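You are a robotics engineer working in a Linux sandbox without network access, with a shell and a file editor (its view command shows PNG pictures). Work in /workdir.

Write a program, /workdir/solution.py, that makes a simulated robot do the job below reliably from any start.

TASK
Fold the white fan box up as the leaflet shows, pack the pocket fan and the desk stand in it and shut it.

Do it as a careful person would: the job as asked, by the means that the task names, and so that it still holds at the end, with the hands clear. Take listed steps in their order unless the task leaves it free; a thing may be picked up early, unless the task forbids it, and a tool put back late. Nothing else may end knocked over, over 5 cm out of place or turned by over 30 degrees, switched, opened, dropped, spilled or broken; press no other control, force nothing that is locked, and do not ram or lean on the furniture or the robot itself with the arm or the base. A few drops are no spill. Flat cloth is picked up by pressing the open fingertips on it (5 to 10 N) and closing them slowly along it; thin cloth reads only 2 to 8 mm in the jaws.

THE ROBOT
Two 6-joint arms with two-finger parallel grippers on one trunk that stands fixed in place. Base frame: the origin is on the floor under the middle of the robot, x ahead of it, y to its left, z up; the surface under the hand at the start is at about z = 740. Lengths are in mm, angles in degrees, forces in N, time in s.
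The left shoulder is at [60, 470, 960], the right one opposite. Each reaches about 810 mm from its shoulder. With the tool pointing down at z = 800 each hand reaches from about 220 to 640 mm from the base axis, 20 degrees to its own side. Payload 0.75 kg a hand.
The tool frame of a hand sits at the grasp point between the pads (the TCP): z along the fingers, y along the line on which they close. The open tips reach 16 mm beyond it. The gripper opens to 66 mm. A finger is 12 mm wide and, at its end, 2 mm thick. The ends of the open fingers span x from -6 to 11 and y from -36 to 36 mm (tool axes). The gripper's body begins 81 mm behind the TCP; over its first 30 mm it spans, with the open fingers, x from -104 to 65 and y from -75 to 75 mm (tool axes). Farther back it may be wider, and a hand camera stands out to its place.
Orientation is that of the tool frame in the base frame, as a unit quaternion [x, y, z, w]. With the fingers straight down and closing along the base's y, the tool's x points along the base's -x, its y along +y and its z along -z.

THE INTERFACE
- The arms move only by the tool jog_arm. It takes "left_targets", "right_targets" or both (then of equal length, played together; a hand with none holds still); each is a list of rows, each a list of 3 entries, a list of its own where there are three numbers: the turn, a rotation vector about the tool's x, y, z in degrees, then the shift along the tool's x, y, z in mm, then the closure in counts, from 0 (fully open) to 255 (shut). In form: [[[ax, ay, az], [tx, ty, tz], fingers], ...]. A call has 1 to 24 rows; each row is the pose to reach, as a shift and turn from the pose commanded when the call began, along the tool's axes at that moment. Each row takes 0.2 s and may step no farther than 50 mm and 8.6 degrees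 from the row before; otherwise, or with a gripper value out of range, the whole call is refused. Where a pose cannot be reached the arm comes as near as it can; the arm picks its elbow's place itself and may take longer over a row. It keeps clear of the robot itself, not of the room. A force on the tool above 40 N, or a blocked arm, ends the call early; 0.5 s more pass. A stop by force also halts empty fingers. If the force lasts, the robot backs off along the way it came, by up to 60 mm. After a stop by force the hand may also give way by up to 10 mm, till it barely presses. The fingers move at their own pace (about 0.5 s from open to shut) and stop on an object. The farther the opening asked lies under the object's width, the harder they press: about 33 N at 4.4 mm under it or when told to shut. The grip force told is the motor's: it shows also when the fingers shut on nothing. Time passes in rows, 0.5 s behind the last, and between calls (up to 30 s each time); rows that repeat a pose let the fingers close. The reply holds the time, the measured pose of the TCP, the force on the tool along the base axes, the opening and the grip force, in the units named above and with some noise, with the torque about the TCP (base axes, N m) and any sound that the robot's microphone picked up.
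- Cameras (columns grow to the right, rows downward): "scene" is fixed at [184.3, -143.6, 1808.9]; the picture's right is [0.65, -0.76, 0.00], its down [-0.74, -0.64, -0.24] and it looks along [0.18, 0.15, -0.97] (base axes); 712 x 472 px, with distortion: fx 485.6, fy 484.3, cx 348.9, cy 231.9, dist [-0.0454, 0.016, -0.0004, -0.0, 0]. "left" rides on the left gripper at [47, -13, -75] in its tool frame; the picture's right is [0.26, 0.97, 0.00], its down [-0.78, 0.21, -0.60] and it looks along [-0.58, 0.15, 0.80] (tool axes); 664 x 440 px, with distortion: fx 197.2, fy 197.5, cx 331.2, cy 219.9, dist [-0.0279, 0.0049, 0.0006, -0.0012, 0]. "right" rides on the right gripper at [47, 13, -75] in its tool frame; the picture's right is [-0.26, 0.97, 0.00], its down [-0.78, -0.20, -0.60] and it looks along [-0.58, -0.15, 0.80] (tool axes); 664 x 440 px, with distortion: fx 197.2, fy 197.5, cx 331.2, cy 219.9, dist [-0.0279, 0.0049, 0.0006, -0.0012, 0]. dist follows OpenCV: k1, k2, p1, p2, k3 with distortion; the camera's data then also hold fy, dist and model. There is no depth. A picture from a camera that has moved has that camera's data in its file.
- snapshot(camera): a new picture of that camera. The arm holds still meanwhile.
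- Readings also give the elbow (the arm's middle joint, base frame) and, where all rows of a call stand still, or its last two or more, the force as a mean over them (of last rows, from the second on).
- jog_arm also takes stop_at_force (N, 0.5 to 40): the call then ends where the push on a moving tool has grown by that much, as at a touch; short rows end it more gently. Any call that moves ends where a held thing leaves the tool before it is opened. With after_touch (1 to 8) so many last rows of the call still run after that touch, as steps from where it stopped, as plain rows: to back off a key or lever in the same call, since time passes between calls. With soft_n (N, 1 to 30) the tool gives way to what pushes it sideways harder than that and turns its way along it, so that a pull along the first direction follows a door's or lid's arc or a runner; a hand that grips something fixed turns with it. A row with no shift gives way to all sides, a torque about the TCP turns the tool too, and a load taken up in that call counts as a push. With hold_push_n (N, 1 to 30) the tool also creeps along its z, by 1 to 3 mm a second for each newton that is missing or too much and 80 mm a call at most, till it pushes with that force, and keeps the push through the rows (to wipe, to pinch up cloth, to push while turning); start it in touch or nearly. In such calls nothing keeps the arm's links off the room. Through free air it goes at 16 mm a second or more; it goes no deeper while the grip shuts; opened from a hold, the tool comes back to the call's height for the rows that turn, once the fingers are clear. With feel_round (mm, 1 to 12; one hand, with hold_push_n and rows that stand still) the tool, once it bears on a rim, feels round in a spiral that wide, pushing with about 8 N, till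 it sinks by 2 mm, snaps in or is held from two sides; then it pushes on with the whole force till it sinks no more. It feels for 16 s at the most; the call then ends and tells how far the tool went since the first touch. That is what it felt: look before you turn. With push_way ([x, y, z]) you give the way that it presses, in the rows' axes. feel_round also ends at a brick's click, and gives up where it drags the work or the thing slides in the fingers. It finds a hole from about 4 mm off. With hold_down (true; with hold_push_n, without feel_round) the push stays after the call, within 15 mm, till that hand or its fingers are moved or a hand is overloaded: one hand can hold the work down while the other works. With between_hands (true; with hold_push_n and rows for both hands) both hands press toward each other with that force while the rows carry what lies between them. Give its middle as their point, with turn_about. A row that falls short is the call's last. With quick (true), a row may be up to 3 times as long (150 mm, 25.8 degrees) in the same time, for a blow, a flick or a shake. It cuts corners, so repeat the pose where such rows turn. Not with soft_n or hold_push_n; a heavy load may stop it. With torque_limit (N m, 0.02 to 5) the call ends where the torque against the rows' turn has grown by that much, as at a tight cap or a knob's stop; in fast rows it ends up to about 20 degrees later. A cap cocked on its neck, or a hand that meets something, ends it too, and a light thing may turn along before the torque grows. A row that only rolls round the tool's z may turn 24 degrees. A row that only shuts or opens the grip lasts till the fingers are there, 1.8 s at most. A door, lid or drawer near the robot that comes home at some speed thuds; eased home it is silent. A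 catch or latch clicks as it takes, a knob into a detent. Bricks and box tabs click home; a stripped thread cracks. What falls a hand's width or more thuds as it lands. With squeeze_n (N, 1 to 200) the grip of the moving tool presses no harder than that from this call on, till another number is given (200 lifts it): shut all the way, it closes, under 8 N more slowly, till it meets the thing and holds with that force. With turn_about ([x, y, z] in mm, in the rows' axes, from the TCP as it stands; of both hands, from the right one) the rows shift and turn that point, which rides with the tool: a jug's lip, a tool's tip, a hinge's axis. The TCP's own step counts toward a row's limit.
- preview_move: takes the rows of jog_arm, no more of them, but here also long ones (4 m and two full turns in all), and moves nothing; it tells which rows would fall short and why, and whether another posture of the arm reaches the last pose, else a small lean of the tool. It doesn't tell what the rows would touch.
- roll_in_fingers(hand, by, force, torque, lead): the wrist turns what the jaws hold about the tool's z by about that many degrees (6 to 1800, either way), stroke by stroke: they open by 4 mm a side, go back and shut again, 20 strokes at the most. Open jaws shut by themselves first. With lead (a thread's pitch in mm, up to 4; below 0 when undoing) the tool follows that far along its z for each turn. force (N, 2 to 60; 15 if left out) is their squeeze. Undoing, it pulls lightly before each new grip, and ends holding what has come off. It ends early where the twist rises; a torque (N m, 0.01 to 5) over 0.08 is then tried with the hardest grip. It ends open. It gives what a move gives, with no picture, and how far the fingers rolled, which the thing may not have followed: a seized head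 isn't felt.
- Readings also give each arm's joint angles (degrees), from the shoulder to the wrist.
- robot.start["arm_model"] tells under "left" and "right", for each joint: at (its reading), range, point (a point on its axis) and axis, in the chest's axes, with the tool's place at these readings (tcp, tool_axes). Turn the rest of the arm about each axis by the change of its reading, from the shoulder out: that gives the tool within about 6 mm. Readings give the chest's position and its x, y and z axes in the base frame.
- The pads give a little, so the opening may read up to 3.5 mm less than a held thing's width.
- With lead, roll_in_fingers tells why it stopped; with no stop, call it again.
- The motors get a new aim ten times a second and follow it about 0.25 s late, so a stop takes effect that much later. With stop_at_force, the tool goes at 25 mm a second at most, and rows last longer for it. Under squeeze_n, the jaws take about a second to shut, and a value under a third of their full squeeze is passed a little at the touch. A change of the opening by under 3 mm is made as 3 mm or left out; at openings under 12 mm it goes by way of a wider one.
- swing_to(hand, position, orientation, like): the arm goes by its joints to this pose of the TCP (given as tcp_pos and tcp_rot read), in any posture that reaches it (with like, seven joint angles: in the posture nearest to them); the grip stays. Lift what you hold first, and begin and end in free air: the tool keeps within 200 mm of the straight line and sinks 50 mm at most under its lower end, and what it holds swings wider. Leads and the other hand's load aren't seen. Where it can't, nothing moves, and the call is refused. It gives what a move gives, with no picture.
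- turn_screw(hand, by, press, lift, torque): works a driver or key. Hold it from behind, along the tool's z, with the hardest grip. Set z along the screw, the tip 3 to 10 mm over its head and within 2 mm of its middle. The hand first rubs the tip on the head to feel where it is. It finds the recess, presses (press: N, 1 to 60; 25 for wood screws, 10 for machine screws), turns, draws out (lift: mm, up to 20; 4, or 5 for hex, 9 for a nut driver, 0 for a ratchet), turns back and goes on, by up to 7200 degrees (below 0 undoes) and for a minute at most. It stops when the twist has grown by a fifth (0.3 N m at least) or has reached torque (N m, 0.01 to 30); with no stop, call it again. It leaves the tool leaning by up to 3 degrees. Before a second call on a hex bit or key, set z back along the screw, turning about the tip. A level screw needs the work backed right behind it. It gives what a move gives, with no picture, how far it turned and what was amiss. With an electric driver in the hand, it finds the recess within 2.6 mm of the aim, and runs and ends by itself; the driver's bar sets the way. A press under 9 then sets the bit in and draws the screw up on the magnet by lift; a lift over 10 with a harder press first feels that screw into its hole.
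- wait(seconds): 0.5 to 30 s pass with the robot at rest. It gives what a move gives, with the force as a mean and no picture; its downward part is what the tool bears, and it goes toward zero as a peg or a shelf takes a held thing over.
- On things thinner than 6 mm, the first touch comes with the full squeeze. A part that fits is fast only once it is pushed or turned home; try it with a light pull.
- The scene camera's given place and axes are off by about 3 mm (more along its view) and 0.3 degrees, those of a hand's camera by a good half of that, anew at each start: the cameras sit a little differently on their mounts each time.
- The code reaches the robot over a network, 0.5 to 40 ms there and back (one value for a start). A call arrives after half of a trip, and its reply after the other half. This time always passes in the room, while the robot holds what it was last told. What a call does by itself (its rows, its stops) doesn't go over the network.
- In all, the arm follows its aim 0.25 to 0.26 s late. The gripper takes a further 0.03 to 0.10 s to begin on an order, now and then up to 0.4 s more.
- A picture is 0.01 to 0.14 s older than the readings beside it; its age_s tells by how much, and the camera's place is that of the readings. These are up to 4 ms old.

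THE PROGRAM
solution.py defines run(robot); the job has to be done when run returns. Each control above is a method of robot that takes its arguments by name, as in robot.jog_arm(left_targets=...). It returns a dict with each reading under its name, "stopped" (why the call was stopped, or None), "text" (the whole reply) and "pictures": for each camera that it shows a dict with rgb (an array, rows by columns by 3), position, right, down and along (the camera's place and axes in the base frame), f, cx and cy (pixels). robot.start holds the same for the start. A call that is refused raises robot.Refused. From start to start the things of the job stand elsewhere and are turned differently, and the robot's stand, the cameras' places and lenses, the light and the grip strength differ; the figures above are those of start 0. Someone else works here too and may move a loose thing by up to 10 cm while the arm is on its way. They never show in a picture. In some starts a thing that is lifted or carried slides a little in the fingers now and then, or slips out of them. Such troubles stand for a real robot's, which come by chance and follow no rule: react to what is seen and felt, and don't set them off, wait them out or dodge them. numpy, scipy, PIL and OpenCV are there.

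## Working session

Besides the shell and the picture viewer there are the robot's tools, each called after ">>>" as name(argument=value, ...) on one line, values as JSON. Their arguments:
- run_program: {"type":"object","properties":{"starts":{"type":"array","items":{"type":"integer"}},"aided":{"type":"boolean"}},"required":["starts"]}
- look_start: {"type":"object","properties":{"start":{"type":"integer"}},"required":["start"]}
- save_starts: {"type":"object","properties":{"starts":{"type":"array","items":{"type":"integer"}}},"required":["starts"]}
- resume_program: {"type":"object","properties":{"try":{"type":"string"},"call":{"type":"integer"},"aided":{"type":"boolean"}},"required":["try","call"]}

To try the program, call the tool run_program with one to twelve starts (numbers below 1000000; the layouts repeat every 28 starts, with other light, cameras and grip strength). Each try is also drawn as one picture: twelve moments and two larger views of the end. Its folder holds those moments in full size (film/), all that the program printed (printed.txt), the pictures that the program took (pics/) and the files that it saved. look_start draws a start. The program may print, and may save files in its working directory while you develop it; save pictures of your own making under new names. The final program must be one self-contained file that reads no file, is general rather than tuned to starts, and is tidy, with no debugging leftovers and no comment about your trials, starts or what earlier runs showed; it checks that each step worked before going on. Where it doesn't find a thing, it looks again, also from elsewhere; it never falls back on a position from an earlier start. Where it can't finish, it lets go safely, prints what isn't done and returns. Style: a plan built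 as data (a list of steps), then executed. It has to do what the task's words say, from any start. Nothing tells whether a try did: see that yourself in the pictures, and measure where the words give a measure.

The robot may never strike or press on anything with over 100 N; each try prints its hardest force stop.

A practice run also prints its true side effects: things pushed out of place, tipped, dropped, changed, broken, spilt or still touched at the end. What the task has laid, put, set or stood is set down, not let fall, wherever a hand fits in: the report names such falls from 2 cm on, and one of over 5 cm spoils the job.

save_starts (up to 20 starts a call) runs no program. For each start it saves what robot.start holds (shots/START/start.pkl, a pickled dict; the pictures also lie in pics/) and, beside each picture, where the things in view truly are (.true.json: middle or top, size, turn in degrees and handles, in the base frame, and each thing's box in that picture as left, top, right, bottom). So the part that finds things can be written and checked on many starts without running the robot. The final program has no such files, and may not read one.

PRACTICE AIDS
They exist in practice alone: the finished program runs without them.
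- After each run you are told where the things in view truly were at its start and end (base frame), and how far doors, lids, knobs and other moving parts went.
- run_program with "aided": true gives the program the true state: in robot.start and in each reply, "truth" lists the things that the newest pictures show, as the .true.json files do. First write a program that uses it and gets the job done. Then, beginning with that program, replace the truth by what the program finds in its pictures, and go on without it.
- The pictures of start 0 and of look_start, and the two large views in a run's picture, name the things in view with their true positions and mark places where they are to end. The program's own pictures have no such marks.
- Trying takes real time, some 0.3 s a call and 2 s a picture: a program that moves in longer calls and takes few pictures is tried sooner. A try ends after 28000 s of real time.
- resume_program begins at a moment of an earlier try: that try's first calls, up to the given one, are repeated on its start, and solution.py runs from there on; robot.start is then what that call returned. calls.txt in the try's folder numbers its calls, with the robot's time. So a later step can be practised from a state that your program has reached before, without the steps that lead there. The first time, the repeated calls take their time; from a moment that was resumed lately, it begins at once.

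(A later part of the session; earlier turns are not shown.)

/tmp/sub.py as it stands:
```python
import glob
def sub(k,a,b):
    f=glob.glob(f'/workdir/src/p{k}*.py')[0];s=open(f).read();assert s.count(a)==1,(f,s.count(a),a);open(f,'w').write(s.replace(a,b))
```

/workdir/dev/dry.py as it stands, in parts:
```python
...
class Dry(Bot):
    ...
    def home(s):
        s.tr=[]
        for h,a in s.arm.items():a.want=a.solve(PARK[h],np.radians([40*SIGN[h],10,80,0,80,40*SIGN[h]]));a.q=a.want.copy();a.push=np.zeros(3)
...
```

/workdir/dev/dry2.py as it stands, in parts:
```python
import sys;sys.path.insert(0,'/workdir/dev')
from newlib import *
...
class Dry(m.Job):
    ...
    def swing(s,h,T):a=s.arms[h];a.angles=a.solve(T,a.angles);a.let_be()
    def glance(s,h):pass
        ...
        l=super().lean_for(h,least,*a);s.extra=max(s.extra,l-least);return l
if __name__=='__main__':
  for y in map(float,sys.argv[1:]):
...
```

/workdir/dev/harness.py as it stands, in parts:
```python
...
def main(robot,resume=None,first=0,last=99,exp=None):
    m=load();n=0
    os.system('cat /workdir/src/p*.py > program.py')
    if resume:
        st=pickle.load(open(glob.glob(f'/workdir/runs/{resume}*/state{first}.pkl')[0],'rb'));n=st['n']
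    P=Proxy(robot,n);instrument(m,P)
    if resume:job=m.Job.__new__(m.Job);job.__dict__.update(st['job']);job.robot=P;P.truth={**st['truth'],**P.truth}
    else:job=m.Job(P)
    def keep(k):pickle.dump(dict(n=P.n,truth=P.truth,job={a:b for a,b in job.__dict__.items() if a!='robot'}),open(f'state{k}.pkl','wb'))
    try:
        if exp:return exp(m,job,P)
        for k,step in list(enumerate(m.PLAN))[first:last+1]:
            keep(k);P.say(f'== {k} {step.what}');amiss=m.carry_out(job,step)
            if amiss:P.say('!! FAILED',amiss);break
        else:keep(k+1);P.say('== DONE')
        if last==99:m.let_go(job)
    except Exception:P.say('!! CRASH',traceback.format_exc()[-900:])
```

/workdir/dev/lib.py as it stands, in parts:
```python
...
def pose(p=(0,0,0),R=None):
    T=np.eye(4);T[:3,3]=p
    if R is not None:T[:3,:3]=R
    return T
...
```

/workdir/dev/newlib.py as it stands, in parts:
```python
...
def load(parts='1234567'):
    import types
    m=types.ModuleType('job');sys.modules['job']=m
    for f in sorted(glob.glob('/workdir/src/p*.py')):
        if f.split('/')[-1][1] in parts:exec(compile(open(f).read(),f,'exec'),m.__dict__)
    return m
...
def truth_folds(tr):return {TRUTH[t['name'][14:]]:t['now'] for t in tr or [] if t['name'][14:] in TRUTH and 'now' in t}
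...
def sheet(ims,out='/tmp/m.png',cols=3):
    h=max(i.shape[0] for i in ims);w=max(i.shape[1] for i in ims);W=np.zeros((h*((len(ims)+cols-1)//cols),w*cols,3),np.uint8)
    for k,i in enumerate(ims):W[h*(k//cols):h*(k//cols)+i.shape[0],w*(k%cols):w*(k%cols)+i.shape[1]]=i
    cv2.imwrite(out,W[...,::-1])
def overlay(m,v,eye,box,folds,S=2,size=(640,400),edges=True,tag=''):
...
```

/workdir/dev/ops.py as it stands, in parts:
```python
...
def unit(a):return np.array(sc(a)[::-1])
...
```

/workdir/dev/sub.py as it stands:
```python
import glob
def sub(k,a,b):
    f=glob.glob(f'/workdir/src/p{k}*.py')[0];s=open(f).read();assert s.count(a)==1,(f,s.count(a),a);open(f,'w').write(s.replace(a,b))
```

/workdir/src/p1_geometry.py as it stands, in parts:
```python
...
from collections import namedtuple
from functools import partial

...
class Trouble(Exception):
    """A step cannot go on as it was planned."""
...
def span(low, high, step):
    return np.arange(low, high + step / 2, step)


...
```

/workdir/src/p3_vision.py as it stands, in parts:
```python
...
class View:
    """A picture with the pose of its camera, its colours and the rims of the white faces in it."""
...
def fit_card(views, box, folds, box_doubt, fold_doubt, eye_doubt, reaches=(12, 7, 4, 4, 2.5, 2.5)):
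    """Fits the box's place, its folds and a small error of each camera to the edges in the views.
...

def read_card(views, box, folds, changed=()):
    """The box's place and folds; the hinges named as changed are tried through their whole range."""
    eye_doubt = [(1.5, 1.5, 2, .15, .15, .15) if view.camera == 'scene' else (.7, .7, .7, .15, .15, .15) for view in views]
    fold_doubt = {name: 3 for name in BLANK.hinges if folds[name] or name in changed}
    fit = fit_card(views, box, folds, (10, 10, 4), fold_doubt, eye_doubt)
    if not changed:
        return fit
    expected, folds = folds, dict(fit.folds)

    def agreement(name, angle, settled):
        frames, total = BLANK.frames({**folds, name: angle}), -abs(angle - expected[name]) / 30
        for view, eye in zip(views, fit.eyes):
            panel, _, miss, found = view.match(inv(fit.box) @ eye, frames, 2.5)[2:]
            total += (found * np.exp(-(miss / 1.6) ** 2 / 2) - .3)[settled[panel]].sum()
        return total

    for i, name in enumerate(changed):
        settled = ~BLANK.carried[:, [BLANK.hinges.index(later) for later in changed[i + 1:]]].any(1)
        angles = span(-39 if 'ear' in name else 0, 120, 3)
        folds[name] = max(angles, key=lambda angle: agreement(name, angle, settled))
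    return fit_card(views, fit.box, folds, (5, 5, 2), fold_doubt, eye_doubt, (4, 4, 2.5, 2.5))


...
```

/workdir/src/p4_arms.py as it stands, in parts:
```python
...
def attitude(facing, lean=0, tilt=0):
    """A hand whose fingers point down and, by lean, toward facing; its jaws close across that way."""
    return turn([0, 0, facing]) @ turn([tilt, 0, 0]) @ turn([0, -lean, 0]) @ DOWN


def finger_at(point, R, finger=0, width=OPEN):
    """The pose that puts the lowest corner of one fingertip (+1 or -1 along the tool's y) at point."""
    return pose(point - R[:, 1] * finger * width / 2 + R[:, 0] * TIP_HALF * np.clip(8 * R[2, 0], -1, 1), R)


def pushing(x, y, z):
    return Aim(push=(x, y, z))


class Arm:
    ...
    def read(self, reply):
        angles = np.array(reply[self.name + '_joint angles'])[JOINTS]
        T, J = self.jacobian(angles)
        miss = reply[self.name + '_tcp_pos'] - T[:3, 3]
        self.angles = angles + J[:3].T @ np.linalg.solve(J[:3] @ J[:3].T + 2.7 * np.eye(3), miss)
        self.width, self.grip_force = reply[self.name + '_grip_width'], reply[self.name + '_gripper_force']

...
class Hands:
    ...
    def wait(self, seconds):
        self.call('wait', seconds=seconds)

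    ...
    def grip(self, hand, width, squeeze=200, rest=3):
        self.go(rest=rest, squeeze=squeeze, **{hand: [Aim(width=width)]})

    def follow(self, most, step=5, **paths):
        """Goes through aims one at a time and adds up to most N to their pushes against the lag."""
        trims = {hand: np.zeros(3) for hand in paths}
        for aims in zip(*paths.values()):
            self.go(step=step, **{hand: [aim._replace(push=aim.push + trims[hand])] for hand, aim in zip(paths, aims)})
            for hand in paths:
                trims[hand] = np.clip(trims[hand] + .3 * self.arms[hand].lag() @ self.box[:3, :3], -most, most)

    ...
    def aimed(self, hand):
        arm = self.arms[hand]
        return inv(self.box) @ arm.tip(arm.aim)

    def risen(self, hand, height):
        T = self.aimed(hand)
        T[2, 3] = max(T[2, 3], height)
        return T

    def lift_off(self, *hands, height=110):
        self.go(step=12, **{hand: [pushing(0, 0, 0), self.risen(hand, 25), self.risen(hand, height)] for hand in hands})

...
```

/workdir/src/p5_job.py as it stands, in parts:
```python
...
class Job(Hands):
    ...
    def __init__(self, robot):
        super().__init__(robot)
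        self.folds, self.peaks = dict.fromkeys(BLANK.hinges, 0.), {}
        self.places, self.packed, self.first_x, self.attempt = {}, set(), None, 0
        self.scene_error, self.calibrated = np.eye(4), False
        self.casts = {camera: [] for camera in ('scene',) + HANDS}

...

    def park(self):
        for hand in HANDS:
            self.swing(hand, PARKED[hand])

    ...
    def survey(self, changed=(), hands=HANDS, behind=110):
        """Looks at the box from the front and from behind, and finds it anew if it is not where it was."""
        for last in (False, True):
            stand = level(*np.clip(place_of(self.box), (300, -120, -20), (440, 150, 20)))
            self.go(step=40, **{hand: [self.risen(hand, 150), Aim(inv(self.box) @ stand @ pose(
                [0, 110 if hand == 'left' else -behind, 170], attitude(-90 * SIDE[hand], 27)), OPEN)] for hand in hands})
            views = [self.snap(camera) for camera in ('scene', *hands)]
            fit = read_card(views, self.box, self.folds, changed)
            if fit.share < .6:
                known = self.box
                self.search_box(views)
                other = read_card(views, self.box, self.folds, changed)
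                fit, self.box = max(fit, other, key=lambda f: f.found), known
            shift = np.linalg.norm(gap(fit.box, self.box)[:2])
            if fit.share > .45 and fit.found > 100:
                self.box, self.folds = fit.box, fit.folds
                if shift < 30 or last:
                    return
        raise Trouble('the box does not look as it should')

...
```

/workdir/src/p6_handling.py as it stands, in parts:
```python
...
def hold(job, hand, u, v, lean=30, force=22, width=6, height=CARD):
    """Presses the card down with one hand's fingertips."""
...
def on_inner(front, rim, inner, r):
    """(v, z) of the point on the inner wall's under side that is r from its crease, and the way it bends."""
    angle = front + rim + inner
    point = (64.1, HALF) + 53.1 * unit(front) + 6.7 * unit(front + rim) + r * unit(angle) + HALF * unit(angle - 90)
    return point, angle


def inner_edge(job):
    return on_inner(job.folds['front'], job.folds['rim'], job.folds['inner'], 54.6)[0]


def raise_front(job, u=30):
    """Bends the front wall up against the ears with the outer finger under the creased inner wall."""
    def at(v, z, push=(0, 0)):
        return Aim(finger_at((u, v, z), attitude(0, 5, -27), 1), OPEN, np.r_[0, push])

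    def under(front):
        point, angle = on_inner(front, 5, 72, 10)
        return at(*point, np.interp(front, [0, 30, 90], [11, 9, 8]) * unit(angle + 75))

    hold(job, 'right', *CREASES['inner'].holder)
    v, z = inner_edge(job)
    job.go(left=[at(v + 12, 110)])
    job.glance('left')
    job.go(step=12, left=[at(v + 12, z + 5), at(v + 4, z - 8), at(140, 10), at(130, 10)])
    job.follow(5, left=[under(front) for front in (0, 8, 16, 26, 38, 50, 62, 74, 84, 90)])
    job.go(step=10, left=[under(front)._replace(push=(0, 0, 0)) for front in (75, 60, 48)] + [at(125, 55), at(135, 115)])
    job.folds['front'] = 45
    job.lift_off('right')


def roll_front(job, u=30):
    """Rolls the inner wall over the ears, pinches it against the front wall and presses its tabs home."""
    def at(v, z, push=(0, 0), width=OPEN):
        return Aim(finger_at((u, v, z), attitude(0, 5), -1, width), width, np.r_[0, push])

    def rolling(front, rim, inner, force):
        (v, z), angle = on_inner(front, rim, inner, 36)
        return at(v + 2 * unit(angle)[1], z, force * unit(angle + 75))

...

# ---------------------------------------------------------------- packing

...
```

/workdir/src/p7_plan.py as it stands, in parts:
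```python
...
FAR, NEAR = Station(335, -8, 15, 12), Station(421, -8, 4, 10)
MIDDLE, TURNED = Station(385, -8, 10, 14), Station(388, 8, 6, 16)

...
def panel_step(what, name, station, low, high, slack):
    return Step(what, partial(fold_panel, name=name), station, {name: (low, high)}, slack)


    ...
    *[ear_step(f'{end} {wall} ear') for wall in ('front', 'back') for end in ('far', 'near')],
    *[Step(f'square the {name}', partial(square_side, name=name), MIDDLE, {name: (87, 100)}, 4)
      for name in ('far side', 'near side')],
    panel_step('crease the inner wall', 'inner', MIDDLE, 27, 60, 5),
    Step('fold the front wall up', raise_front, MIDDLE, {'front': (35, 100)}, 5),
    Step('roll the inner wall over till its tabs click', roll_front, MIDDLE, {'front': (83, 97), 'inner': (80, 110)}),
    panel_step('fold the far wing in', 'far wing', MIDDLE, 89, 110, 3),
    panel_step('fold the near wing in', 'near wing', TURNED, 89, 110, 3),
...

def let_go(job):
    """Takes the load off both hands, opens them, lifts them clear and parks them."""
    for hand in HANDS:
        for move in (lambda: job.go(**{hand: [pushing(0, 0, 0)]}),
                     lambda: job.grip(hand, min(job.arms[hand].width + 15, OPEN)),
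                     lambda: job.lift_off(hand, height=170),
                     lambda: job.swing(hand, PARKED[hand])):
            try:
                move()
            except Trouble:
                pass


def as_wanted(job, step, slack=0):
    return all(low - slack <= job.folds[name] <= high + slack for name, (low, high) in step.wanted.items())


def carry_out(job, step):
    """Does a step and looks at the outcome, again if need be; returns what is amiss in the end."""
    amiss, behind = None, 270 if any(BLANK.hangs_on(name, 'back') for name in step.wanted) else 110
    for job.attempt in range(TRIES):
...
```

```bash
cd /workdir && grep -E '(Fs|Ns)=|==' runs/082*/out.txt | sed -E 's/ [lr]:.*\|/ |/' | cut -c1-120 | awk '$1>196 && $1<500' | grep -v survey; dev/v - 375 390 | cut -c1-150; dev/v - 412 426 | cut -c1-150
```

```text
197 . slide:25 | 420,29,742,-8 Ffe=-16 Nbe=-9 Ns=86 Fs=88 Nfe=-9 Fbe=-16 fan@[329 394 751]43 stand@[ 469 -392  748]-125
216 . fold_ear:183 | 385,28,741,-8 Ffe=74 Fs=90
217 . fold_ear:183 | 385,28,741,-8 Ffe=147 Fs=80
225 == 5 fold the near front ear in
234 . fold_ear:183 | 386,29,741,-8 Ns=89 Nfe=77
235 . fold_ear:183 | 386,29,741,-8 Ns=79 Nfe=149
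243 == 6 fold the far back ear in
252 . fold_ear:183 | 386,29,741,-8 Fs=86 Fbe=77
253 . fold_ear:183 | 386,29,741,-8 Fs=80 Fbe=150
263 == 7 fold the near back ear in
273 . let_go:47 | 388,29,741,-8 Fs=78
292 . fold_ear:183 | 381,37,741,-8 Nbe=83 Ns=87
293 . fold_ear:183 | 381,37,741,-8 Nbe=151 Ns=78
301 == 8 square the far side
309 . square_side:204 | 382,37,741,-7 Fs=92
310 . square_side:205 | 382,37,741,-7 Fs=89
316 == 9 square the near side
324 . square_side:204 | 382,37,741,-7 Ns=92
325 . square_side:205 | 382,37,741,-7 Ns=86
343 . square_side:204 | 382,38,741,-7 Ns=92
344 . square_side:205 | 382,38,741,-7 Ns=86
362 . square_side:204 | 382,38,741,-7 Ns=92
363 . square_side:205 | 382,38,741,-7 Ns=86
369 == 10 crease the inner wall
407 == 11 fold the front wall up
419 . raise_front:241 | 387,35,741,-10 front=40 Fs=87
421 . raise_front:241 | 387,35,741,-10 front=65 Ffe=86 Fs=86 Nfe=86
422 . raise_front:241 | 387,35,741,-10 front=81 Ffe=88 Ns=85 Nfe=88
430 == 12 roll the inner wall over till its tabs click
440 . roll_front:265 | 387,36,741,-10 inner=37 rim=4 front=80 Ffe=88 Fs=84 Nfe=88
493 . roll_front:269 | 386,29,741,-8 inner=124 rim=34 Ns=86 Fs=86
## runs/082_start21
375 glance left 382.8,39.7,-7.2 d 1.1,-1.1,-0.0 n104 s0.99 err 0.8,1.7,-0.2
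376 . pinch_up:87 l:-32.1,149.2,25.0 e-2.1,0.8,1.4 w66 p0,0,0 F2,-1,3 | 382,38,741,-7
377 . pinch_up:88 l:-32.3,149.6,9.0 e-2.3,1.0,0.4 w66 p0,0,0 F-1,-0,3 | 382,38,741,-7
378 . pinch_up:89 l:-32.0,149.8,7.2 e-2.0,1.3,-1.4 w66 p0,0,0 F-5,4,3 | 382,38,741,-7
379 . pinch_up:89 l:-31.1,148.5,7.8 e-1.1,0.0,-0.7 w66 p0,0,0 F-4,2,-2 | 382,38,741,-7
380 . pinch_up:89 l:-29.9,147.7,8.6 e0.2,-0.8,-0.0 w66 p0,0,0 F-3,2,-2 | 382,38,741,-7
381 . pinch_up:90 l:-30.3,148.8,0.1 e-0.3,0.3,-1.3 w66 p0,0,-6 F-5,3,10 | 382,38,741,-7
382 . pinch_up:91 l:-30.1,147.6,0.1 e-0.1,-0.9,-1.2 w55 p-0,-3,-6 F-10,8,9 | 382,38,741,-7
383 . pinch_up:95 l:-30.1,147.5,-0.0 e-0.1,-0.0,-1.6 w55 p0,0,-20 F-2,2,22 | 382,38,741,-7
384 . pinch_up:96 l:-30.0,147.5,-0.1 e-0.0,-0.0,-1.7 w55 p0,0,-20 F-0,1,23 | 382,38,741,-7
385 . pinch_up:97 l:-29.5,142.7,15.3 e0.5,-1.3,-1.3 w54 p-0,-2,-20 F-4,7,23 | 383,38,741,-7 inner=22 rim=12
386 . pinch_up:98 | 383,39,741,-7
387 . pinch_up:99 l:-29.6,151.1,9.9 e0.4,4.4,-0.0 w44 p0,0,0 F1,0,-3 | 383,38,741,-7 inner=15 rim=4
388 . pinch_up:102 l:-27.8,143.3,72.5 e2.2,-1.9,2.5 w66 p0,0,0 F8,-5,-3 | 383,39,741,-7 inner=8 rim=1
389 . survey:72 l:0.8,109.2,169.8 e0.8,-0.8,-0.2 w66 p0,0,0 F-8,3,-1 | 383,39,741,-7
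## runs/082_start21
412 . raise_front:238 l:33.9,153.8,125.4 e0.8,-0.7,0.2 w66 p0,0,0 F-7,2,1 | 387,35,741,-10
413 glance left 386.7,37.3,-9.8 d 0.4,0.1,-0.1 n146 s0.95 err -0.3,2.3,0.2
414 . raise_front:240 l:38.3,108.5,24.6 e5.2,7.7,-0.6 w66 p0,0,0 F-7,6,2 | 387,35,741,-10 inner=40 rim=5 front=4
415 . raise_front:241 l:39.4,99.9,28.8 e6.3,1.7,2.2 w66 p-0,-10,5 F-3,6,-4 | 387,35,741,-10 inner=43 rim=6 front=8
416 . raise_front:241 l:39.4,96.4,39.6 e6.3,0.1,4.2 w66 p-2,-10,3 F2,5,-8 | 387,35,741,-10 inner=40 front=17
417 . raise_front:241 l:38.2,94.4,44.4 e5.1,1.4,0.7 w66 p-4,-10,0 F3,3,-8 | 387,35,741,-10 inner=37 front=22
418 . raise_front:241 l:34.9,90.2,51.8 e1.9,2.8,-1.7 w66 p-5,-10,-2 F3,4,-7 | 387,35,741,-10 front=29
419 . raise_front:241 l:35.3,82.3,61.4 e2.2,3.7,-2.1 w66 p-5,-11,-3 F2,6,-7 | 387,35,741,-10 front=40 Fs=87
420 . raise_front:241 l:35.1,70.7,71.1 e2.1,2.8,-0.5 w66 p-5,-11,-4 F2,5,-3 | 387,35,741,-10 front=53
421 . raise_front:241 l:35.2,58.3,77.2 e2.1,2.5,-0.1 w66 p-5,-11,-6 F-6,10,6 | 387,35,741,-10 front=65 Ffe=86 Fs=86 Nfe=86
422 . raise_front:241 l:33.8,41.9,80.2 e0.8,-0.7,-0.1 w66 p-5,-10,-7 F-5,7,6 | 387,35,741,-10 front=81 Ffe=88 Ns=85 Nfe=88
423 . raise_front:241 l:33.1,32.0,79.8 e0.0,0.5,-0.9 w66 p-5,-9,-7 F-4,9,9 | 387,35,741,-10 inner=34 rim=4 front=90 Ffe=90 Nfe=90
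424 . raise_front:241 l:33.8,30.2,79.2 e0.8,5.4,-0.8 w66 p-5,-8,-8 F-9,13,13 | 387,35,741,-10 rim=7 Ffe=107 Nfe=105
425 . raise_front:242 l:34.5,104.1,131.9 e1.4,-1.7,1.7 w66 p0,0,0 F-0,-1,-6 | 387,35,741,-10 inner=30 rim=1 front=46 Ffe=84 Nfe=84
426 . raise_front:244 r:-30.8,-7.9,113.6 e-0.3,0.3,3.6 w6 p0,0,0 F-0,1,-6 | 387,36,742,-10
```

```bash
cd /workdir && python3 - <<'E'
import sys;sys.path.insert(0,'dev')
from sub import sub
import glob
f=glob.glob('src/p6*')[0];s=open(f).read()
a=s.index("def roll_front(job, u=30):");b=s.index("# ---------------------------------------------------------------- packing")
s=s[:a]+'''def on_wall(v, z, push=(0, 0), width=OPEN):
    """The left hand astride the front wall, with its inner fingertip at (v, z)."""
    return Aim(finger_at((30, v, z), attitude(0, 5), -1, width), width, np.r_[0, push])


def lay_inner_over(job, last):
    """Pushes the front wall up by the inner wall and bends that over the ears; returns the aims it went through."""
    front, rim, inner = (job.folds[name] for name in ('front', 'rim', 'inner'))
    stages = [(front, 0, inner, 1), (62, 2, inner + 4, 2), (74, 3, inner + 10, 3), (84, 5, inner + 18, 4),
              (86, 6, inner + 28, 5)] + [(88, 9, angle, 6) for angle in span(last - 22, last, 11) if angle > inner + 32]
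    path = []
    for front, give, inner, force in stages:
        (v, z), angle = on_inner(front, rim + give, inner, 40)
        path.append(on_wall(v + 2 * unit(angle)[1], z, force * unit(angle + 85)))
    hold(job, 'right', *CREASES['inner'].holder)
    outside = max(inner_edge(job)[0] + 18, 130)
    job.go(left=[on_wall(outside, 125)])
    job.glance('left')
    job.go(left=[on_wall(outside, path[0].pose[2, 3])])
    job.follow(4, 6, left=path)
    return [on_wall(outside, 125)] + path


def crease_inner(job):
    """Bends the inner wall well over once, so that its crease gives way first when the wall is rolled."""
    path = lay_inner_over(job, 100)
    job.wait(4)
    job.go(step=10, left=[aim._replace(push=(0, 0, 0)) for aim in path[::-1]])
    job.folds.update(front=50, inner=55)
    job.lift_off('right')


def roll_front(job):
    """Rolls the inner wall down behind the ears, pinches it against the front wall and presses its tabs home."""
    def closing(rim, inner, force):
        (v, z), angle = on_inner(90, rim, inner, 42)
        return on_wall(v, z, force * unit(angle + 75), min(OPEN, 76 - v))

    if job.folds['front'] < 80:
        lay_inner_over(job, 114)
        job.folds['rim'] = 25
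        path = [closing(*k) for k in ((13, 120, 6), (13, 132, 7), (18, 136, 12), (30, 132, 16), (42, 128, 19), (52, 125, 21))]
        held = job.aimed('right')
        job.follow(4, left=path, right=[Aim(held, None, np.array([0, -.7 * aim.push[1], -22])) for aim in path])
    else:
        hold(job, 'right', *CREASES['inner'].holder)
        job.go(left=[on_wall(25, 100)])
        job.go(step=10, left=[on_wall(25, 10)])
    job.grip('left', 0, squeeze=28, rest=7)
    job.arms['left'].aim = job.arms['left'].angles
    job.go(rest=6, squeeze=13, left=[pushing(0, 0, 0)], right=[pushing(0, 0, -10)])
    if not 5 < job.arms['left'].width < 14:
        raise Trouble('the inner wall is not pinched against the front wall')
    job.folds.update(front=90, rim=58, inner=121)
    press_tabs_home(job)


def press_tabs_home(job):
    """With the left hand pinching the rolled wall, presses on its top, at last with both hands."""
    def right_at(z, v=59.5):
        return Aim(pose([-65, v, z], attitude(90, 18, -20)), 0)

    def press(right, left):
        job.go(rest=3, right=[pushing(0, 0, -right)], left=[pushing(0, 0, -left)])

    clicks = job.clicks
    job.lift_off('right', height=80)
    job.go(right=[right_at(95, -10)._replace(width=OPEN)])
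    job.glance('right')
    job.go(right=[right_at(80, -10), right_at(76)])
    job.go(step=6, right=[right_at(66), right_at(59)])
    for forces in ((10, 8), (18, 16), (24, 21), (27, 25), (29, 27), (29, 27), (29, 27)):
        if job.clicks == clicks:
            press(*forces)
    if job.clicks == clicks:
        raise Trouble('the tabs did not click home')
    job.fix(front=90, rim=90, inner=90)
    job.go(left=[pushing(0, 0, 0)])
    job.grip('left', 30)
    job.go(step=12, left=[job.risen('left', 70), Aim(pose([55, RIM_V, 70], attitude(0, 5)), 0)], rest=2)
    job.go(step=5, left=[pose([55, RIM_V, RIM_Z], attitude(0, 5))])
    for forces in ((25, 12), (27, 20)):
        press(*forces)
    job.lift_off(*HANDS)


'''+s[b:]
open(f,'w').write(s)
sub(6,"(0, 8, 16, 26, 38, 50, 62, 74, 84, 90)","(0, 8, 16, 26, 38, 50, 62, 74, 83, 87)")
# vision: fixed hinges
sub(3,'''def read_card(views, box, folds, changed=()):
    """The box's place and folds; the hinges named as changed are tried through their whole range."""''',
'''def read_card(views, box, folds, changed=(), fixed=()):
    """The box's place and folds; the hinges named as changed are tried through their whole range."""''')
sub(3,"fold_doubt = {name: 3 for name in BLANK.hinges if folds[name] or name in changed}",
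"fold_doubt = {name: 3 for name in BLANK.hinges if (folds[name] or name in changed) and name not in fixed}")
sub(5,"self.folds, self.peaks = dict.fromkeys(BLANK.hinges, 0.), {}","self.folds, self.fixed, self.peaks = dict.fromkeys(BLANK.hinges, 0.), {'rim'}, {}")
sub(5,"    def park(self):",'''    def fix(self, **folds):
        """Notes folds that a catch holds; they are not looked for again."""
        self.folds.update(folds)
        self.fixed.update(folds)

    def park(self):''')
sub(5,"""        for last in (False, True):
            stand""","""        changed = [name for name in changed if name not in self.fixed]
        for last in (False, True):
            stand""")
sub(5,"fit = read_card(views, self.box, self.folds, changed)\n            if fit.share","fit = read_card(views, self.box, self.folds, changed, self.fixed)\n            if fit.share")
sub(5,"other = read_card(views, self.box, self.folds, changed)","other = read_card(views, self.box, self.folds, changed, self.fixed)")
sub(7,"""{name: (87, 100)}, 4)""","""{name: (84, 100)}, 3)""")
sub(7,"Station(385, -8, 10, 14)","Station(394, -7, 4, 12)")
sub(7,"""    panel_step('crease the inner wall', 'inner', MIDDLE, 27, 60, 5),""","""    panel_step('lift the inner wall', 'inner', FRONT, 22, 100, 4),""")
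sub(7,"""    Step('fold the front wall up', raise_front, MIDDLE, {'front': (35, 100)}, 5),""","""    Step('fold the front wall up', raise_front, FRONT, {'front': (35, 100)}, 5),
    Step('crease the inner wall', crease_inner, FRONT, {'front': (35, 100), 'inner': (46, 100)}, 6),""")
sub(7,"""roll_front, MIDDLE, {'front': (83, 97), 'inner': (80, 110)}),""","""roll_front, FRONT, {'front': (85, 95), 'rim': (85, 95), 'inner': (85, 95)}),""")
sub(7,"MIDDLE, TURNED = Station(394, -7, 4, 12), Station(388, 8, 6, 16)","MIDDLE, FRONT, TURNED = Station(394, -7, 4, 12), Station(394, -7, 25, 16), Station(388, 8, 6, 16)")
sub(7,"""Step(f'square the {name}', partial(square_side, name=name), MIDDLE""","""Step(f'square the {name}', partial(square_side, name=name), FRONT""")
sub(7,"'far wing', MIDDLE","'far wing', FRONT")
f=glob.glob('src/p7*')[0];s=open(f).read()
a=s.index("def let_go(job):");b=s.index("def as_wanted")
s=s[:a]+'''def let_go(job):
    """Takes the load off both hands, opens them, draws them back and parks them."""
    def relax(hand):
        return [pushing(0, 0, 0)] + [Aim(width=min(job.arms[hand].width + 15, OPEN))] * 3

    def draw_back(hand):
        return [job.aimed(hand) @ pose([0, 0, -np.clip(130 - job.aimed(hand)[2, 3], 0, 80)])]

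    for path in (relax, draw_back, lambda hand: [job.risen(hand, 170)]):
        for hands in (HANDS, HANDS[:1], HANDS[1:]):
            with suppress(Trouble):
                job.go(step=12, squeeze=200, **{hand: path(hand) for hand in hands})
                if hands == HANDS:
                    break
    for hand in HANDS:
        with suppress(Trouble):
            job.swing(hand, PARKED[hand])


'''+s[b:]
open(f,'w').write(s)
sub(1,"from functools import partial","from contextlib import suppress\nfrom functools import partial")
E
sed -i "s/job.robot=P;P.truth/job.robot=P;job.__dict__.setdefault('fixed',{'rim'});P.truth/" dev/harness.py
dev/go "resume='082',first=10"
```

```text
082_start21 369
```

>>> resume_program(try="082_start21", call=369, aided=true)

```text
start 21: the program ran to its end; ended at 963 s after 295 calls; force stops 0; side effects: none; picture: runs/083_start21/film.png
truly, at the start (base frame, mm): white fan box middle [393.0, 94.0, 741.0], turned -178.0 degrees; pocket fan middle [329.0, 394.0, 751.0], turned 43.0 degrees; white fan box inside top [393.0, 93.0, 743.0], turned -178.0 degrees; desk stand middle [471.0, -259.0, 748.0], turned -125.0 degrees; white fan box inner wall middle [388.0, 244.0, 741.0], turned to -0.0 degrees (shut 90.0, open 0.0); white fan box wall top middle [389.0, 215.0, 741.0], turned to -0.0 degrees (shut 90.0, open 0.0); white fan box front wall middle [390.0, 185.0, 741.0], turned to -0.0 degrees (shut 90.0, open 0.0); white fan box left front ear middle [543.0, 189.0, 741.0], turned to -0.0 degrees (shut 90.0, open 0.0); white fan box right back ear middle [243.0, -1.0, 741.0], turned to 0.0 degrees (shut 90.0, open 0.0); white fan box right lid wing middle [258.0, -90.0, 741.0], turned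 to 0.0 degrees (shut 90.0, open 0.0); white fan box back wall middle [396.0, 4.0, 741.0], turned to -0.0 degrees (shut 90.0, open 0.0); white fan box right side middle [240.0, 89.0, 741.0], turned to 0.0 degrees (shut 90.0, open 0.0); white fan box lid middle [399.0, -82.0, 741.0], turned to -0.0 degrees (shut 90.0, open 0.0); white fan box left side middle [546.0, 99.0, 741.0], turned to 0.0 degrees (shut 90.0, open 0.0); white fan box lid flap middle [402.0, -163.0, 741.0], turned to -0.0 degrees (shut 90.0, open 0.0); white fan box right front ear middle [237.0, 179.0, 741.0], turned to -0.0 degrees (shut 90.0, open 0.0)
truly, at the end (base frame, mm): white fan box middle [390.0, 28.0, 742.0], turned -173.0 degrees; pocket fan middle [329.0, 394.0, 751.0], turned 43.0 degrees; white fan box inside top [390.0, 26.0, 743.0], turned -173.0 degrees; desk stand middle [469.0, -392.0, 748.0], turned -125.0 degrees; white fan box lid flap middle [420.0, -228.0, 742.0], turned to 0.1 degrees (shut 90.0, open 0.0); white fan box right lid wing middle [293.0, -164.0, 761.0], turned to 100.5 degrees (shut 90.0, open 0.0); white fan box lid middle [411.0, -147.0, 741.0], turned to 0.0 degrees (shut 90.0, open 0.0); white fan box wall top middle [383.0, 89.0, 794.0], turned to 92.8 degrees (shut 90.0, open 0.0); white fan box front wall middle [383.0, 92.0, 768.0], turned to 89.5 degrees (shut 90.0, open 0.0); white fan box inner wall middle [384.0, 85.0, 768.0], turned to 86.4 degrees (shut 90.0, open 0.0); white fan box left lid wing middle [529.0, -136.0, 761.0], turned to 98.7 degrees (shut 90.0, open 0.0); white fan box right back ear middle [301.0, -46.0, 768.0], turned to 85.9 degrees (shut 90.0, open 0.0); white fan box back wall middle [401.0, -62.0, 741.0], turned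 to -0.0 degrees (shut 90.0, open 0.0); white fan box right side middle [264.0, 13.0, 768.0], turned to 89.7 degrees (shut 90.0, open 0.0)
truly, parts that move: white fan box inner wall turns from 90 (shut) to 0 (open) degrees: -0 at the start, -0 to 122.5 on the way, 86.4 at the end; white fan box wall top turns from 90 (shut) to 0 (open) degrees: -0 at the start, -0 to 94.1 on the way, 92.8 at the end; white fan box front wall turns from 90 (shut) to 0 (open) degrees: -0 at the start, -0.1 to 90.9 on the way, 89.5 at the end; white fan box left front ear turns from 90 (shut) to 0 (open) degrees: -0 at the start, -15.8 to 148 on the way, 89.6 at the end; white fan box right back ear turns from 90 (shut) to 0 (open) degrees: 0 at the start, -8.9 to 151.2 on the way, 85.9 at the end; white fan box right lid wing turns from 90 (shut) to 0 (open) degrees: 0 at the start, 0 to 172 on the way, 100.5 at the end; white fan box back wall turns from 90 (shut) to 0 (open) degrees: -0 at the start, -0.3 to 0.4 on the way, -0 at the end; white fan box right side turns from 90 (shut) to 0 (open) degrees: 0 at the start, 0 to 92 on the way, 89.7 at the end
```

```bash
cd /workdir && dev/v
```

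```text
## runs/083_start21
369 == 10 lift the inner wall
390 sv n380 s0.82 err -0.2,2.1,-0.1 rim=-3/1 inner*=12/8
405 sv n591 s0.86 err -0.4,2.7,0.7 rim=-3/3 inner*=32/27
405 == 11 fold the front wall up
428 sv n661 s0.82 err -0.2,1.9,0.6 front*=46/45 rim=-3/4 inner=33/27
428 == 12 crease the inner wall
450 sv n613 s0.81 err -0.1,2.2,0.6 front*=49/49 rim=-3/4 inner*=61/55
450 == 13 roll the inner wall over till its tabs click
483 >> heard: click, click
494 sv n526 s0.77 err 0.4,2.1,0.4 front*=90/90 rim*=90/93 inner*=90/86 Ffe=83/90 Nfe=85/90
494 == 14 fold the far wing in
516 sv n450 s0.89 err 1.6,1.1,0.2 inner=90/86 Ffe=83/90 Fw*=15/15 Nfe=85/90
531 sv n672 s0.84 err 0.1,1.3,-0.2 inner=90/86 Ffe=83/90 Fw*=99/99 Nfe=84/90
531 == 15 fold the near wing in
542 sv n526 s0.80 err 0.5,1.8,-0.2 inner=90/86 Ffe=83/90 Nfe=84/90
553 sv n524 s0.78 err 0.3,2.1,-0.3 inner=90/86 Ffe=83/90 Nfe=84/90
574 sv n479 s0.91 err 1.5,0.8,0.1 inner=90/86 Ffe=83/90 Nfe=84/90 Nw*=18/18
578 >> right hand out of reach, approached as far as the arm can: row 3 (row 3: the arm would meet the robot's body; short by 3.0 mm and 0.0 degrees)
578 !! trouble bend_over:132 a pose was out of reach
587 sv n703 s0.89 err 1.5,1.1,0.0 inner=90/86 Ffe=83/90 Nfe=84/90 Nw*=18/18
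595 >> right hand out of reach, approached as far as the arm can: row 1 (row 1: the arm would meet the robot's body; short by 6.0 mm and 0.0 degrees)
595 !! trouble bend_over:132 a pose was out of reach
604 sv n683 s0.87 err 0.9,1.2,0.4 inner=90/86 Ffe=83/90 Nfe=84/90 Nw*=18/18
615 sv n516 s0.77 err 0.5,2.1,0.6 inner=90/86 Ffe=83/90 Nfe=84/90
634 sv n665 s0.83 err 2.1,0.6,-0.3 inner=90/86 Ffe=83/90 Nfe=84/90 Nw*=120/100
638 sv n660 s0.84 err 1.2,1.2,-0.2 inner=90/86 Ffe=83/90 Fbe=91/86 Nfe=84/90 Nw*=120/100
659 sv n655 s0.84 err 1.8,1.2,-0.3 inner=90/86 Ffe=83/90 Fbe=90/86 Nfe=84/90 Nw*=120/100
659 !! FAILED the near wing stands at 120 degrees
```

```bash
cd /workdir && cat > dev/look.py <<'E'
"""look.py RUN n... : pictures of a harness run; 'n+' overlays a fresh fit with all true folds as prior"""
import sys;sys.path.insert(0,'/workdir/dev')
from newlib import *
m=load()
def shot(run,n):
    fs=sorted(glob.glob(f'/workdir/runs/{run}*/shots/*.pkl'));f=min(fs,key=lambda f:abs(int(f[-8:-4])-n));d=pickle.load(open(f,'rb'))
    d['pic']['rgb']=cv2.imdecode(d['pic']['rgb'],1);d['view']=m.View(d['cam'],d['pic'],d['eye'],d['cast']);return d
if __name__=='__main__':
    ims=[]
    for a in sys.argv[2:]:
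        d=shot(sys.argv[1],int(a.rstrip('+')));v=d['view'];tag=f"{d['n']} {d['cam']} {d['where']}"
        if a[-1]=='+':
            F={**d['folds'],**truth_folds(d['truth'])};fit=m.fit_card([v],d['box'],F,(10,10,4),{},[(1,1,1,.15,.15,.15)])
            ims.append(overlay(m,v,fit.eyes[0],fit.box,F,tag=tag,size=(664,440)))
        else:
            im=v.picture['rgb'][:440,:664].copy() if d['cam']=='scene' else v.picture['rgb'][::-1,::-1].copy();cv2.putText(im,tag,(4,14),0,.5,(255,255,0));ims.append(im)
    sheet(ims,cols=min(3,len(ims)) if len(ims)!=4 else 2)
E
ulimit -v 2500000; export OMP_NUM_THREADS=1; timeout 200 python3 dev/look.py 083 632+ 633+ 634+ 634
```

```text
(no output)
```

View /tmp/m.png

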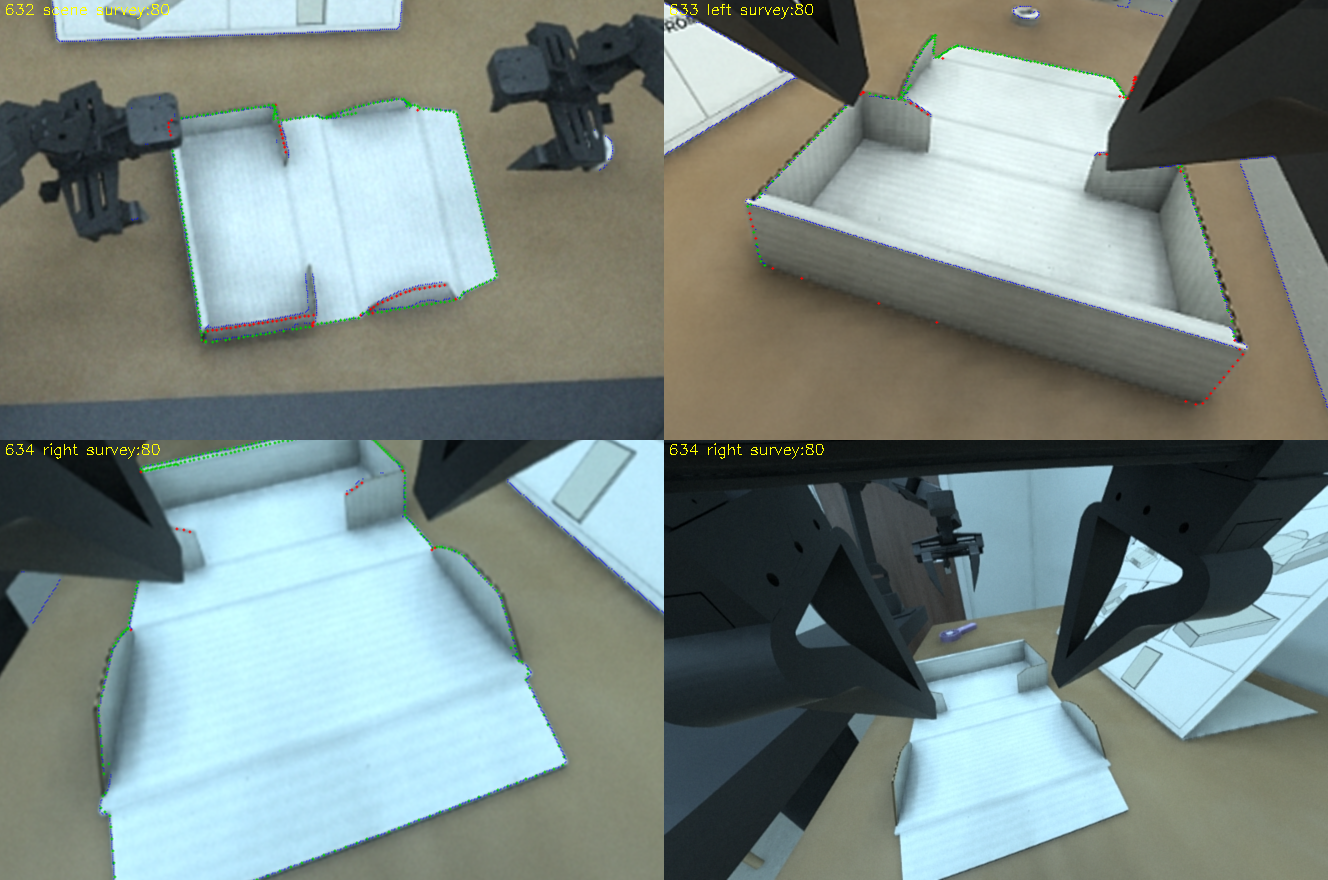

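```bash
cd /workdir && python3 - <<'E'
import sys;sys.path.insert(0,'dev')
from sub import sub
sub(7,"'far wing', FRONT, 89, 110, 3","'far wing', FRONT, 89, 130, 3")
sub(7,"'near wing', TURNED, 89, 110, 3","'near wing', TURNED, 89, 130, 3")
sub(7,"Station(388, 8, 6, 16)","Station(398, 9, 5, 14)")
sub(6,"lean = job.folds['near wing'] - 90","lean = min(job.folds['near wing'], 102) - 90")
E
dev/go "resume='083',first=15"
```

```text
083_start21 531
```

>>> resume_program(try="083_start21", call=531, aided=true)

```text
start 21: the program ran to its end; ended at 1204 s after 268 calls; force stops 0; side effects: none; picture: runs/084_start21/film.png
truly, at the start (base frame, mm): white fan box middle [393.0, 94.0, 741.0], turned -178.0 degrees; pocket fan middle [329.0, 394.0, 751.0], turned 43.0 degrees; white fan box inside top [393.0, 93.0, 743.0], turned -178.0 degrees; desk stand middle [471.0, -259.0, 748.0], turned -125.0 degrees; white fan box inner wall middle [388.0, 244.0, 741.0], turned to -0.0 degrees (shut 90.0, open 0.0); white fan box wall top middle [389.0, 215.0, 741.0], turned to -0.0 degrees (shut 90.0, open 0.0); white fan box front wall middle [390.0, 185.0, 741.0], turned to -0.0 degrees (shut 90.0, open 0.0); white fan box left front ear middle [543.0, 189.0, 741.0], turned to -0.0 degrees (shut 90.0, open 0.0); white fan box right back ear middle [243.0, -1.0, 741.0], turned to 0.0 degrees (shut 90.0, open 0.0); white fan box right lid wing middle [258.0, -90.0, 741.0], turned to 0.0 degrees (shut 90.0, open 0.0); white fan box back wall middle [396.0, 4.0, 741.0], turned to -0.0 degrees (shut 90.0, open 0.0); white fan box right side middle [240.0, 89.0, 741.0], turned to 0.0 degrees (shut 90.0, open 0.0); white fan box lid middle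 [399.0, -82.0, 741.0], turned to -0.0 degrees (shut 90.0, open 0.0); white fan box left side middle [546.0, 99.0, 741.0], turned to 0.0 degrees (shut 90.0, open 0.0); white fan box lid flap middle [402.0, -163.0, 741.0], turned to -0.0 degrees (shut 90.0, open 0.0); white fan box right front ear middle [237.0, 179.0, 741.0], turned to -0.0 degrees (shut 90.0, open 0.0)
truly, at the end (base frame, mm): white fan box middle [399.0, 27.0, 741.0], turned -173.0 degrees; white fan box wall top middle [391.0, 88.0, 794.0], turned to 92.4 degrees (shut 90.0, open 0.0); white fan box front wall middle [391.0, 91.0, 768.0], turned to 89.5 degrees (shut 90.0, open 0.0); white fan box inner wall middle [392.0, 84.0, 768.0], turned to 86.8 degrees (shut 90.0, open 0.0); white fan box lid flap middle [392.0, 79.0, 766.0], turned to 84.4 degrees (shut 90.0, open 0.0); white fan box right back ear middle [309.0, -45.0, 768.0], turned to 89.5 degrees (shut 90.0, open 0.0); white fan box lid middle [399.0, 20.0, 791.0], turned to 95.4 degrees (shut 90.0, open 0.0); white fan box back wall middle [406.0, -38.0, 768.0], turned to 87.8 degrees (shut 90.0, open 0.0); white fan box right side middle [273.0, 12.0, 768.0], turned to 89.8 degrees (shut 90.0, open 0.0); white fan box right lid wing middle [281.0, 8.0, 772.0], turned to 97.9 degrees (shut 90.0, open 0.0)
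truly, parts that move: white fan box inner wall turns from 90 (shut) to 0 (open) degrees: -0 at the start, -0 to 122.5 on the way, 86.8 at the end; white fan box wall top turns from 90 (shut) to 0 (open) degrees: -0 at the start, -0 to 94.1 on the way, 92.4 at the end; white fan box front wall turns from 90 (shut) to 0 (open) degrees: -0 at the start, -0.1 to 90.9 on the way, 89.5 at the end; white fan box left front ear turns from 90 (shut) to 0 (open) degrees: -0 at the start, -0 to 97.7 on the way, 89.6 at the end; white fan box right back ear turns from 90 (shut) to 0 (open) degrees: 0 at the start, 0 to 90.1 on the way, 89.5 at the end; white fan box right lid wing turns from 90 (shut) to 0 (open) degrees: 0 at the start, 0 to 171.3 on the way, 97.9 at the end; white fan box back wall turns from 90 (shut) to 0 (open) degrees: -0 at the start, -0.3 to 90.5 on the way, 87.8 at the end; white fan box right side turns from 90 (shut) to 0 (open) degrees: 0 at the start, 0 to 89.8 on the way, 89.8 at the end
```

```bash
cd /workdir && X='glance' dev/v
```

```text
## runs/084_start21
531 == 15 fold the near wing in
542 sv n531 s0.81 err 0.3,2.1,0.4 inner=90/86 Ffe=83/90 Nfe=84/90
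553 sv n527 s0.78 err 1.2,2.5,0.2 inner=90/86 Ffe=83/90 Nfe=84/90
572 sv n489 s0.91 err 1.5,1.0,0.3 inner=90/86 Ffe=83/90 Nfe=84/90 Nw*=18/17
586 sv n680 s0.83 err 2.1,0.9,0.5 inner=90/86 Ffe=82/90 Nfe=84/90 Nw*=98/98
586 == 16 crease the flap
597 sv n528 s0.78 err 0.6,2.9,0.5 inner=90/86 Ffe=82/90 Nfe=84/90
619 sv n472 s0.87 err 2.6,1.1,0.4 inner=90/86 flap*=2/0 Ffe=82/90 Nfe=84/90
619 !! trouble fold_panel:151 the flap did not come up from the table
628 sv n670 s0.83 err 2.4,1.0,0.1 inner=90/86 flap*=-1/0 Ffe=82/90 Nfe=84/90
639 sv n522 s0.76 err 1.2,1.8,0.4 inner=90/86 Ffe=82/90 Nfe=84/90
661 sv n473 s0.88 err 2.6,1.1,0.4 inner=90/86 flap*=15/17 Ffe=82/90 Nfe=84/90
678 sv n665 s0.82 err 1.1,2.2,0.1 inner=90/86 lid=4/0 flap*=49/53 Ffe=82/90 Nfe=84/90
678 == 17 pack the fan
689 sv n505 s0.75 err -0.1,1.7,0.2 inner=90/86 flap=48/53 Ffe=82/90 Nfe=84/90
693 find fan 2 0.88 326,397,43 true 329,394,43
695 find fan 1 0.76 335,403,41 true 329,394,43
708 sv n513 s0.76 err 0.4,2.9,0.3 inner=90/86 flap=48/53 Ffe=82/90 Nfe=84/90
708 == 18 pack the stand
712 find stand 2 1.00 467,-387,0 true 469,-392,-125
714 find stand 1 0.96 470,-389,0 true 469,-392,-125
717 !! trouble take:363 the stand is not between the fingers
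726 sv n503 s0.75 err 0.1,2.2,0.3 inner=90/86 flap=48/53 Ffe=82/90 Nfe=84/90 Nw=102/98
730 find stand 2 0.99 394,-337,0 true 396,-338,-125
732 find stand 1 1.00 398,-335,0 true 396,-338,-125
745 sv n502 s0.75 err 1.0,2.4,0.3 inner=90/86 flap=48/53 Ffe=82/90 Nfe=84/90
745 == 19 lift the back wall
765 sv n634 s0.77 err 0.4,1.9,0.2 inner=90/87 back*=27/28 Ffe=82/90 Nfe=84/90
765 == 20 shut the lid
794 sv n469 s0.81 err -0.1,3.5,0.2 inner=90/87 back*=85/88 lid*=92/95 Ffe=82/90 Nfe=84/90 Nbe=86/90
794 == DONE
```

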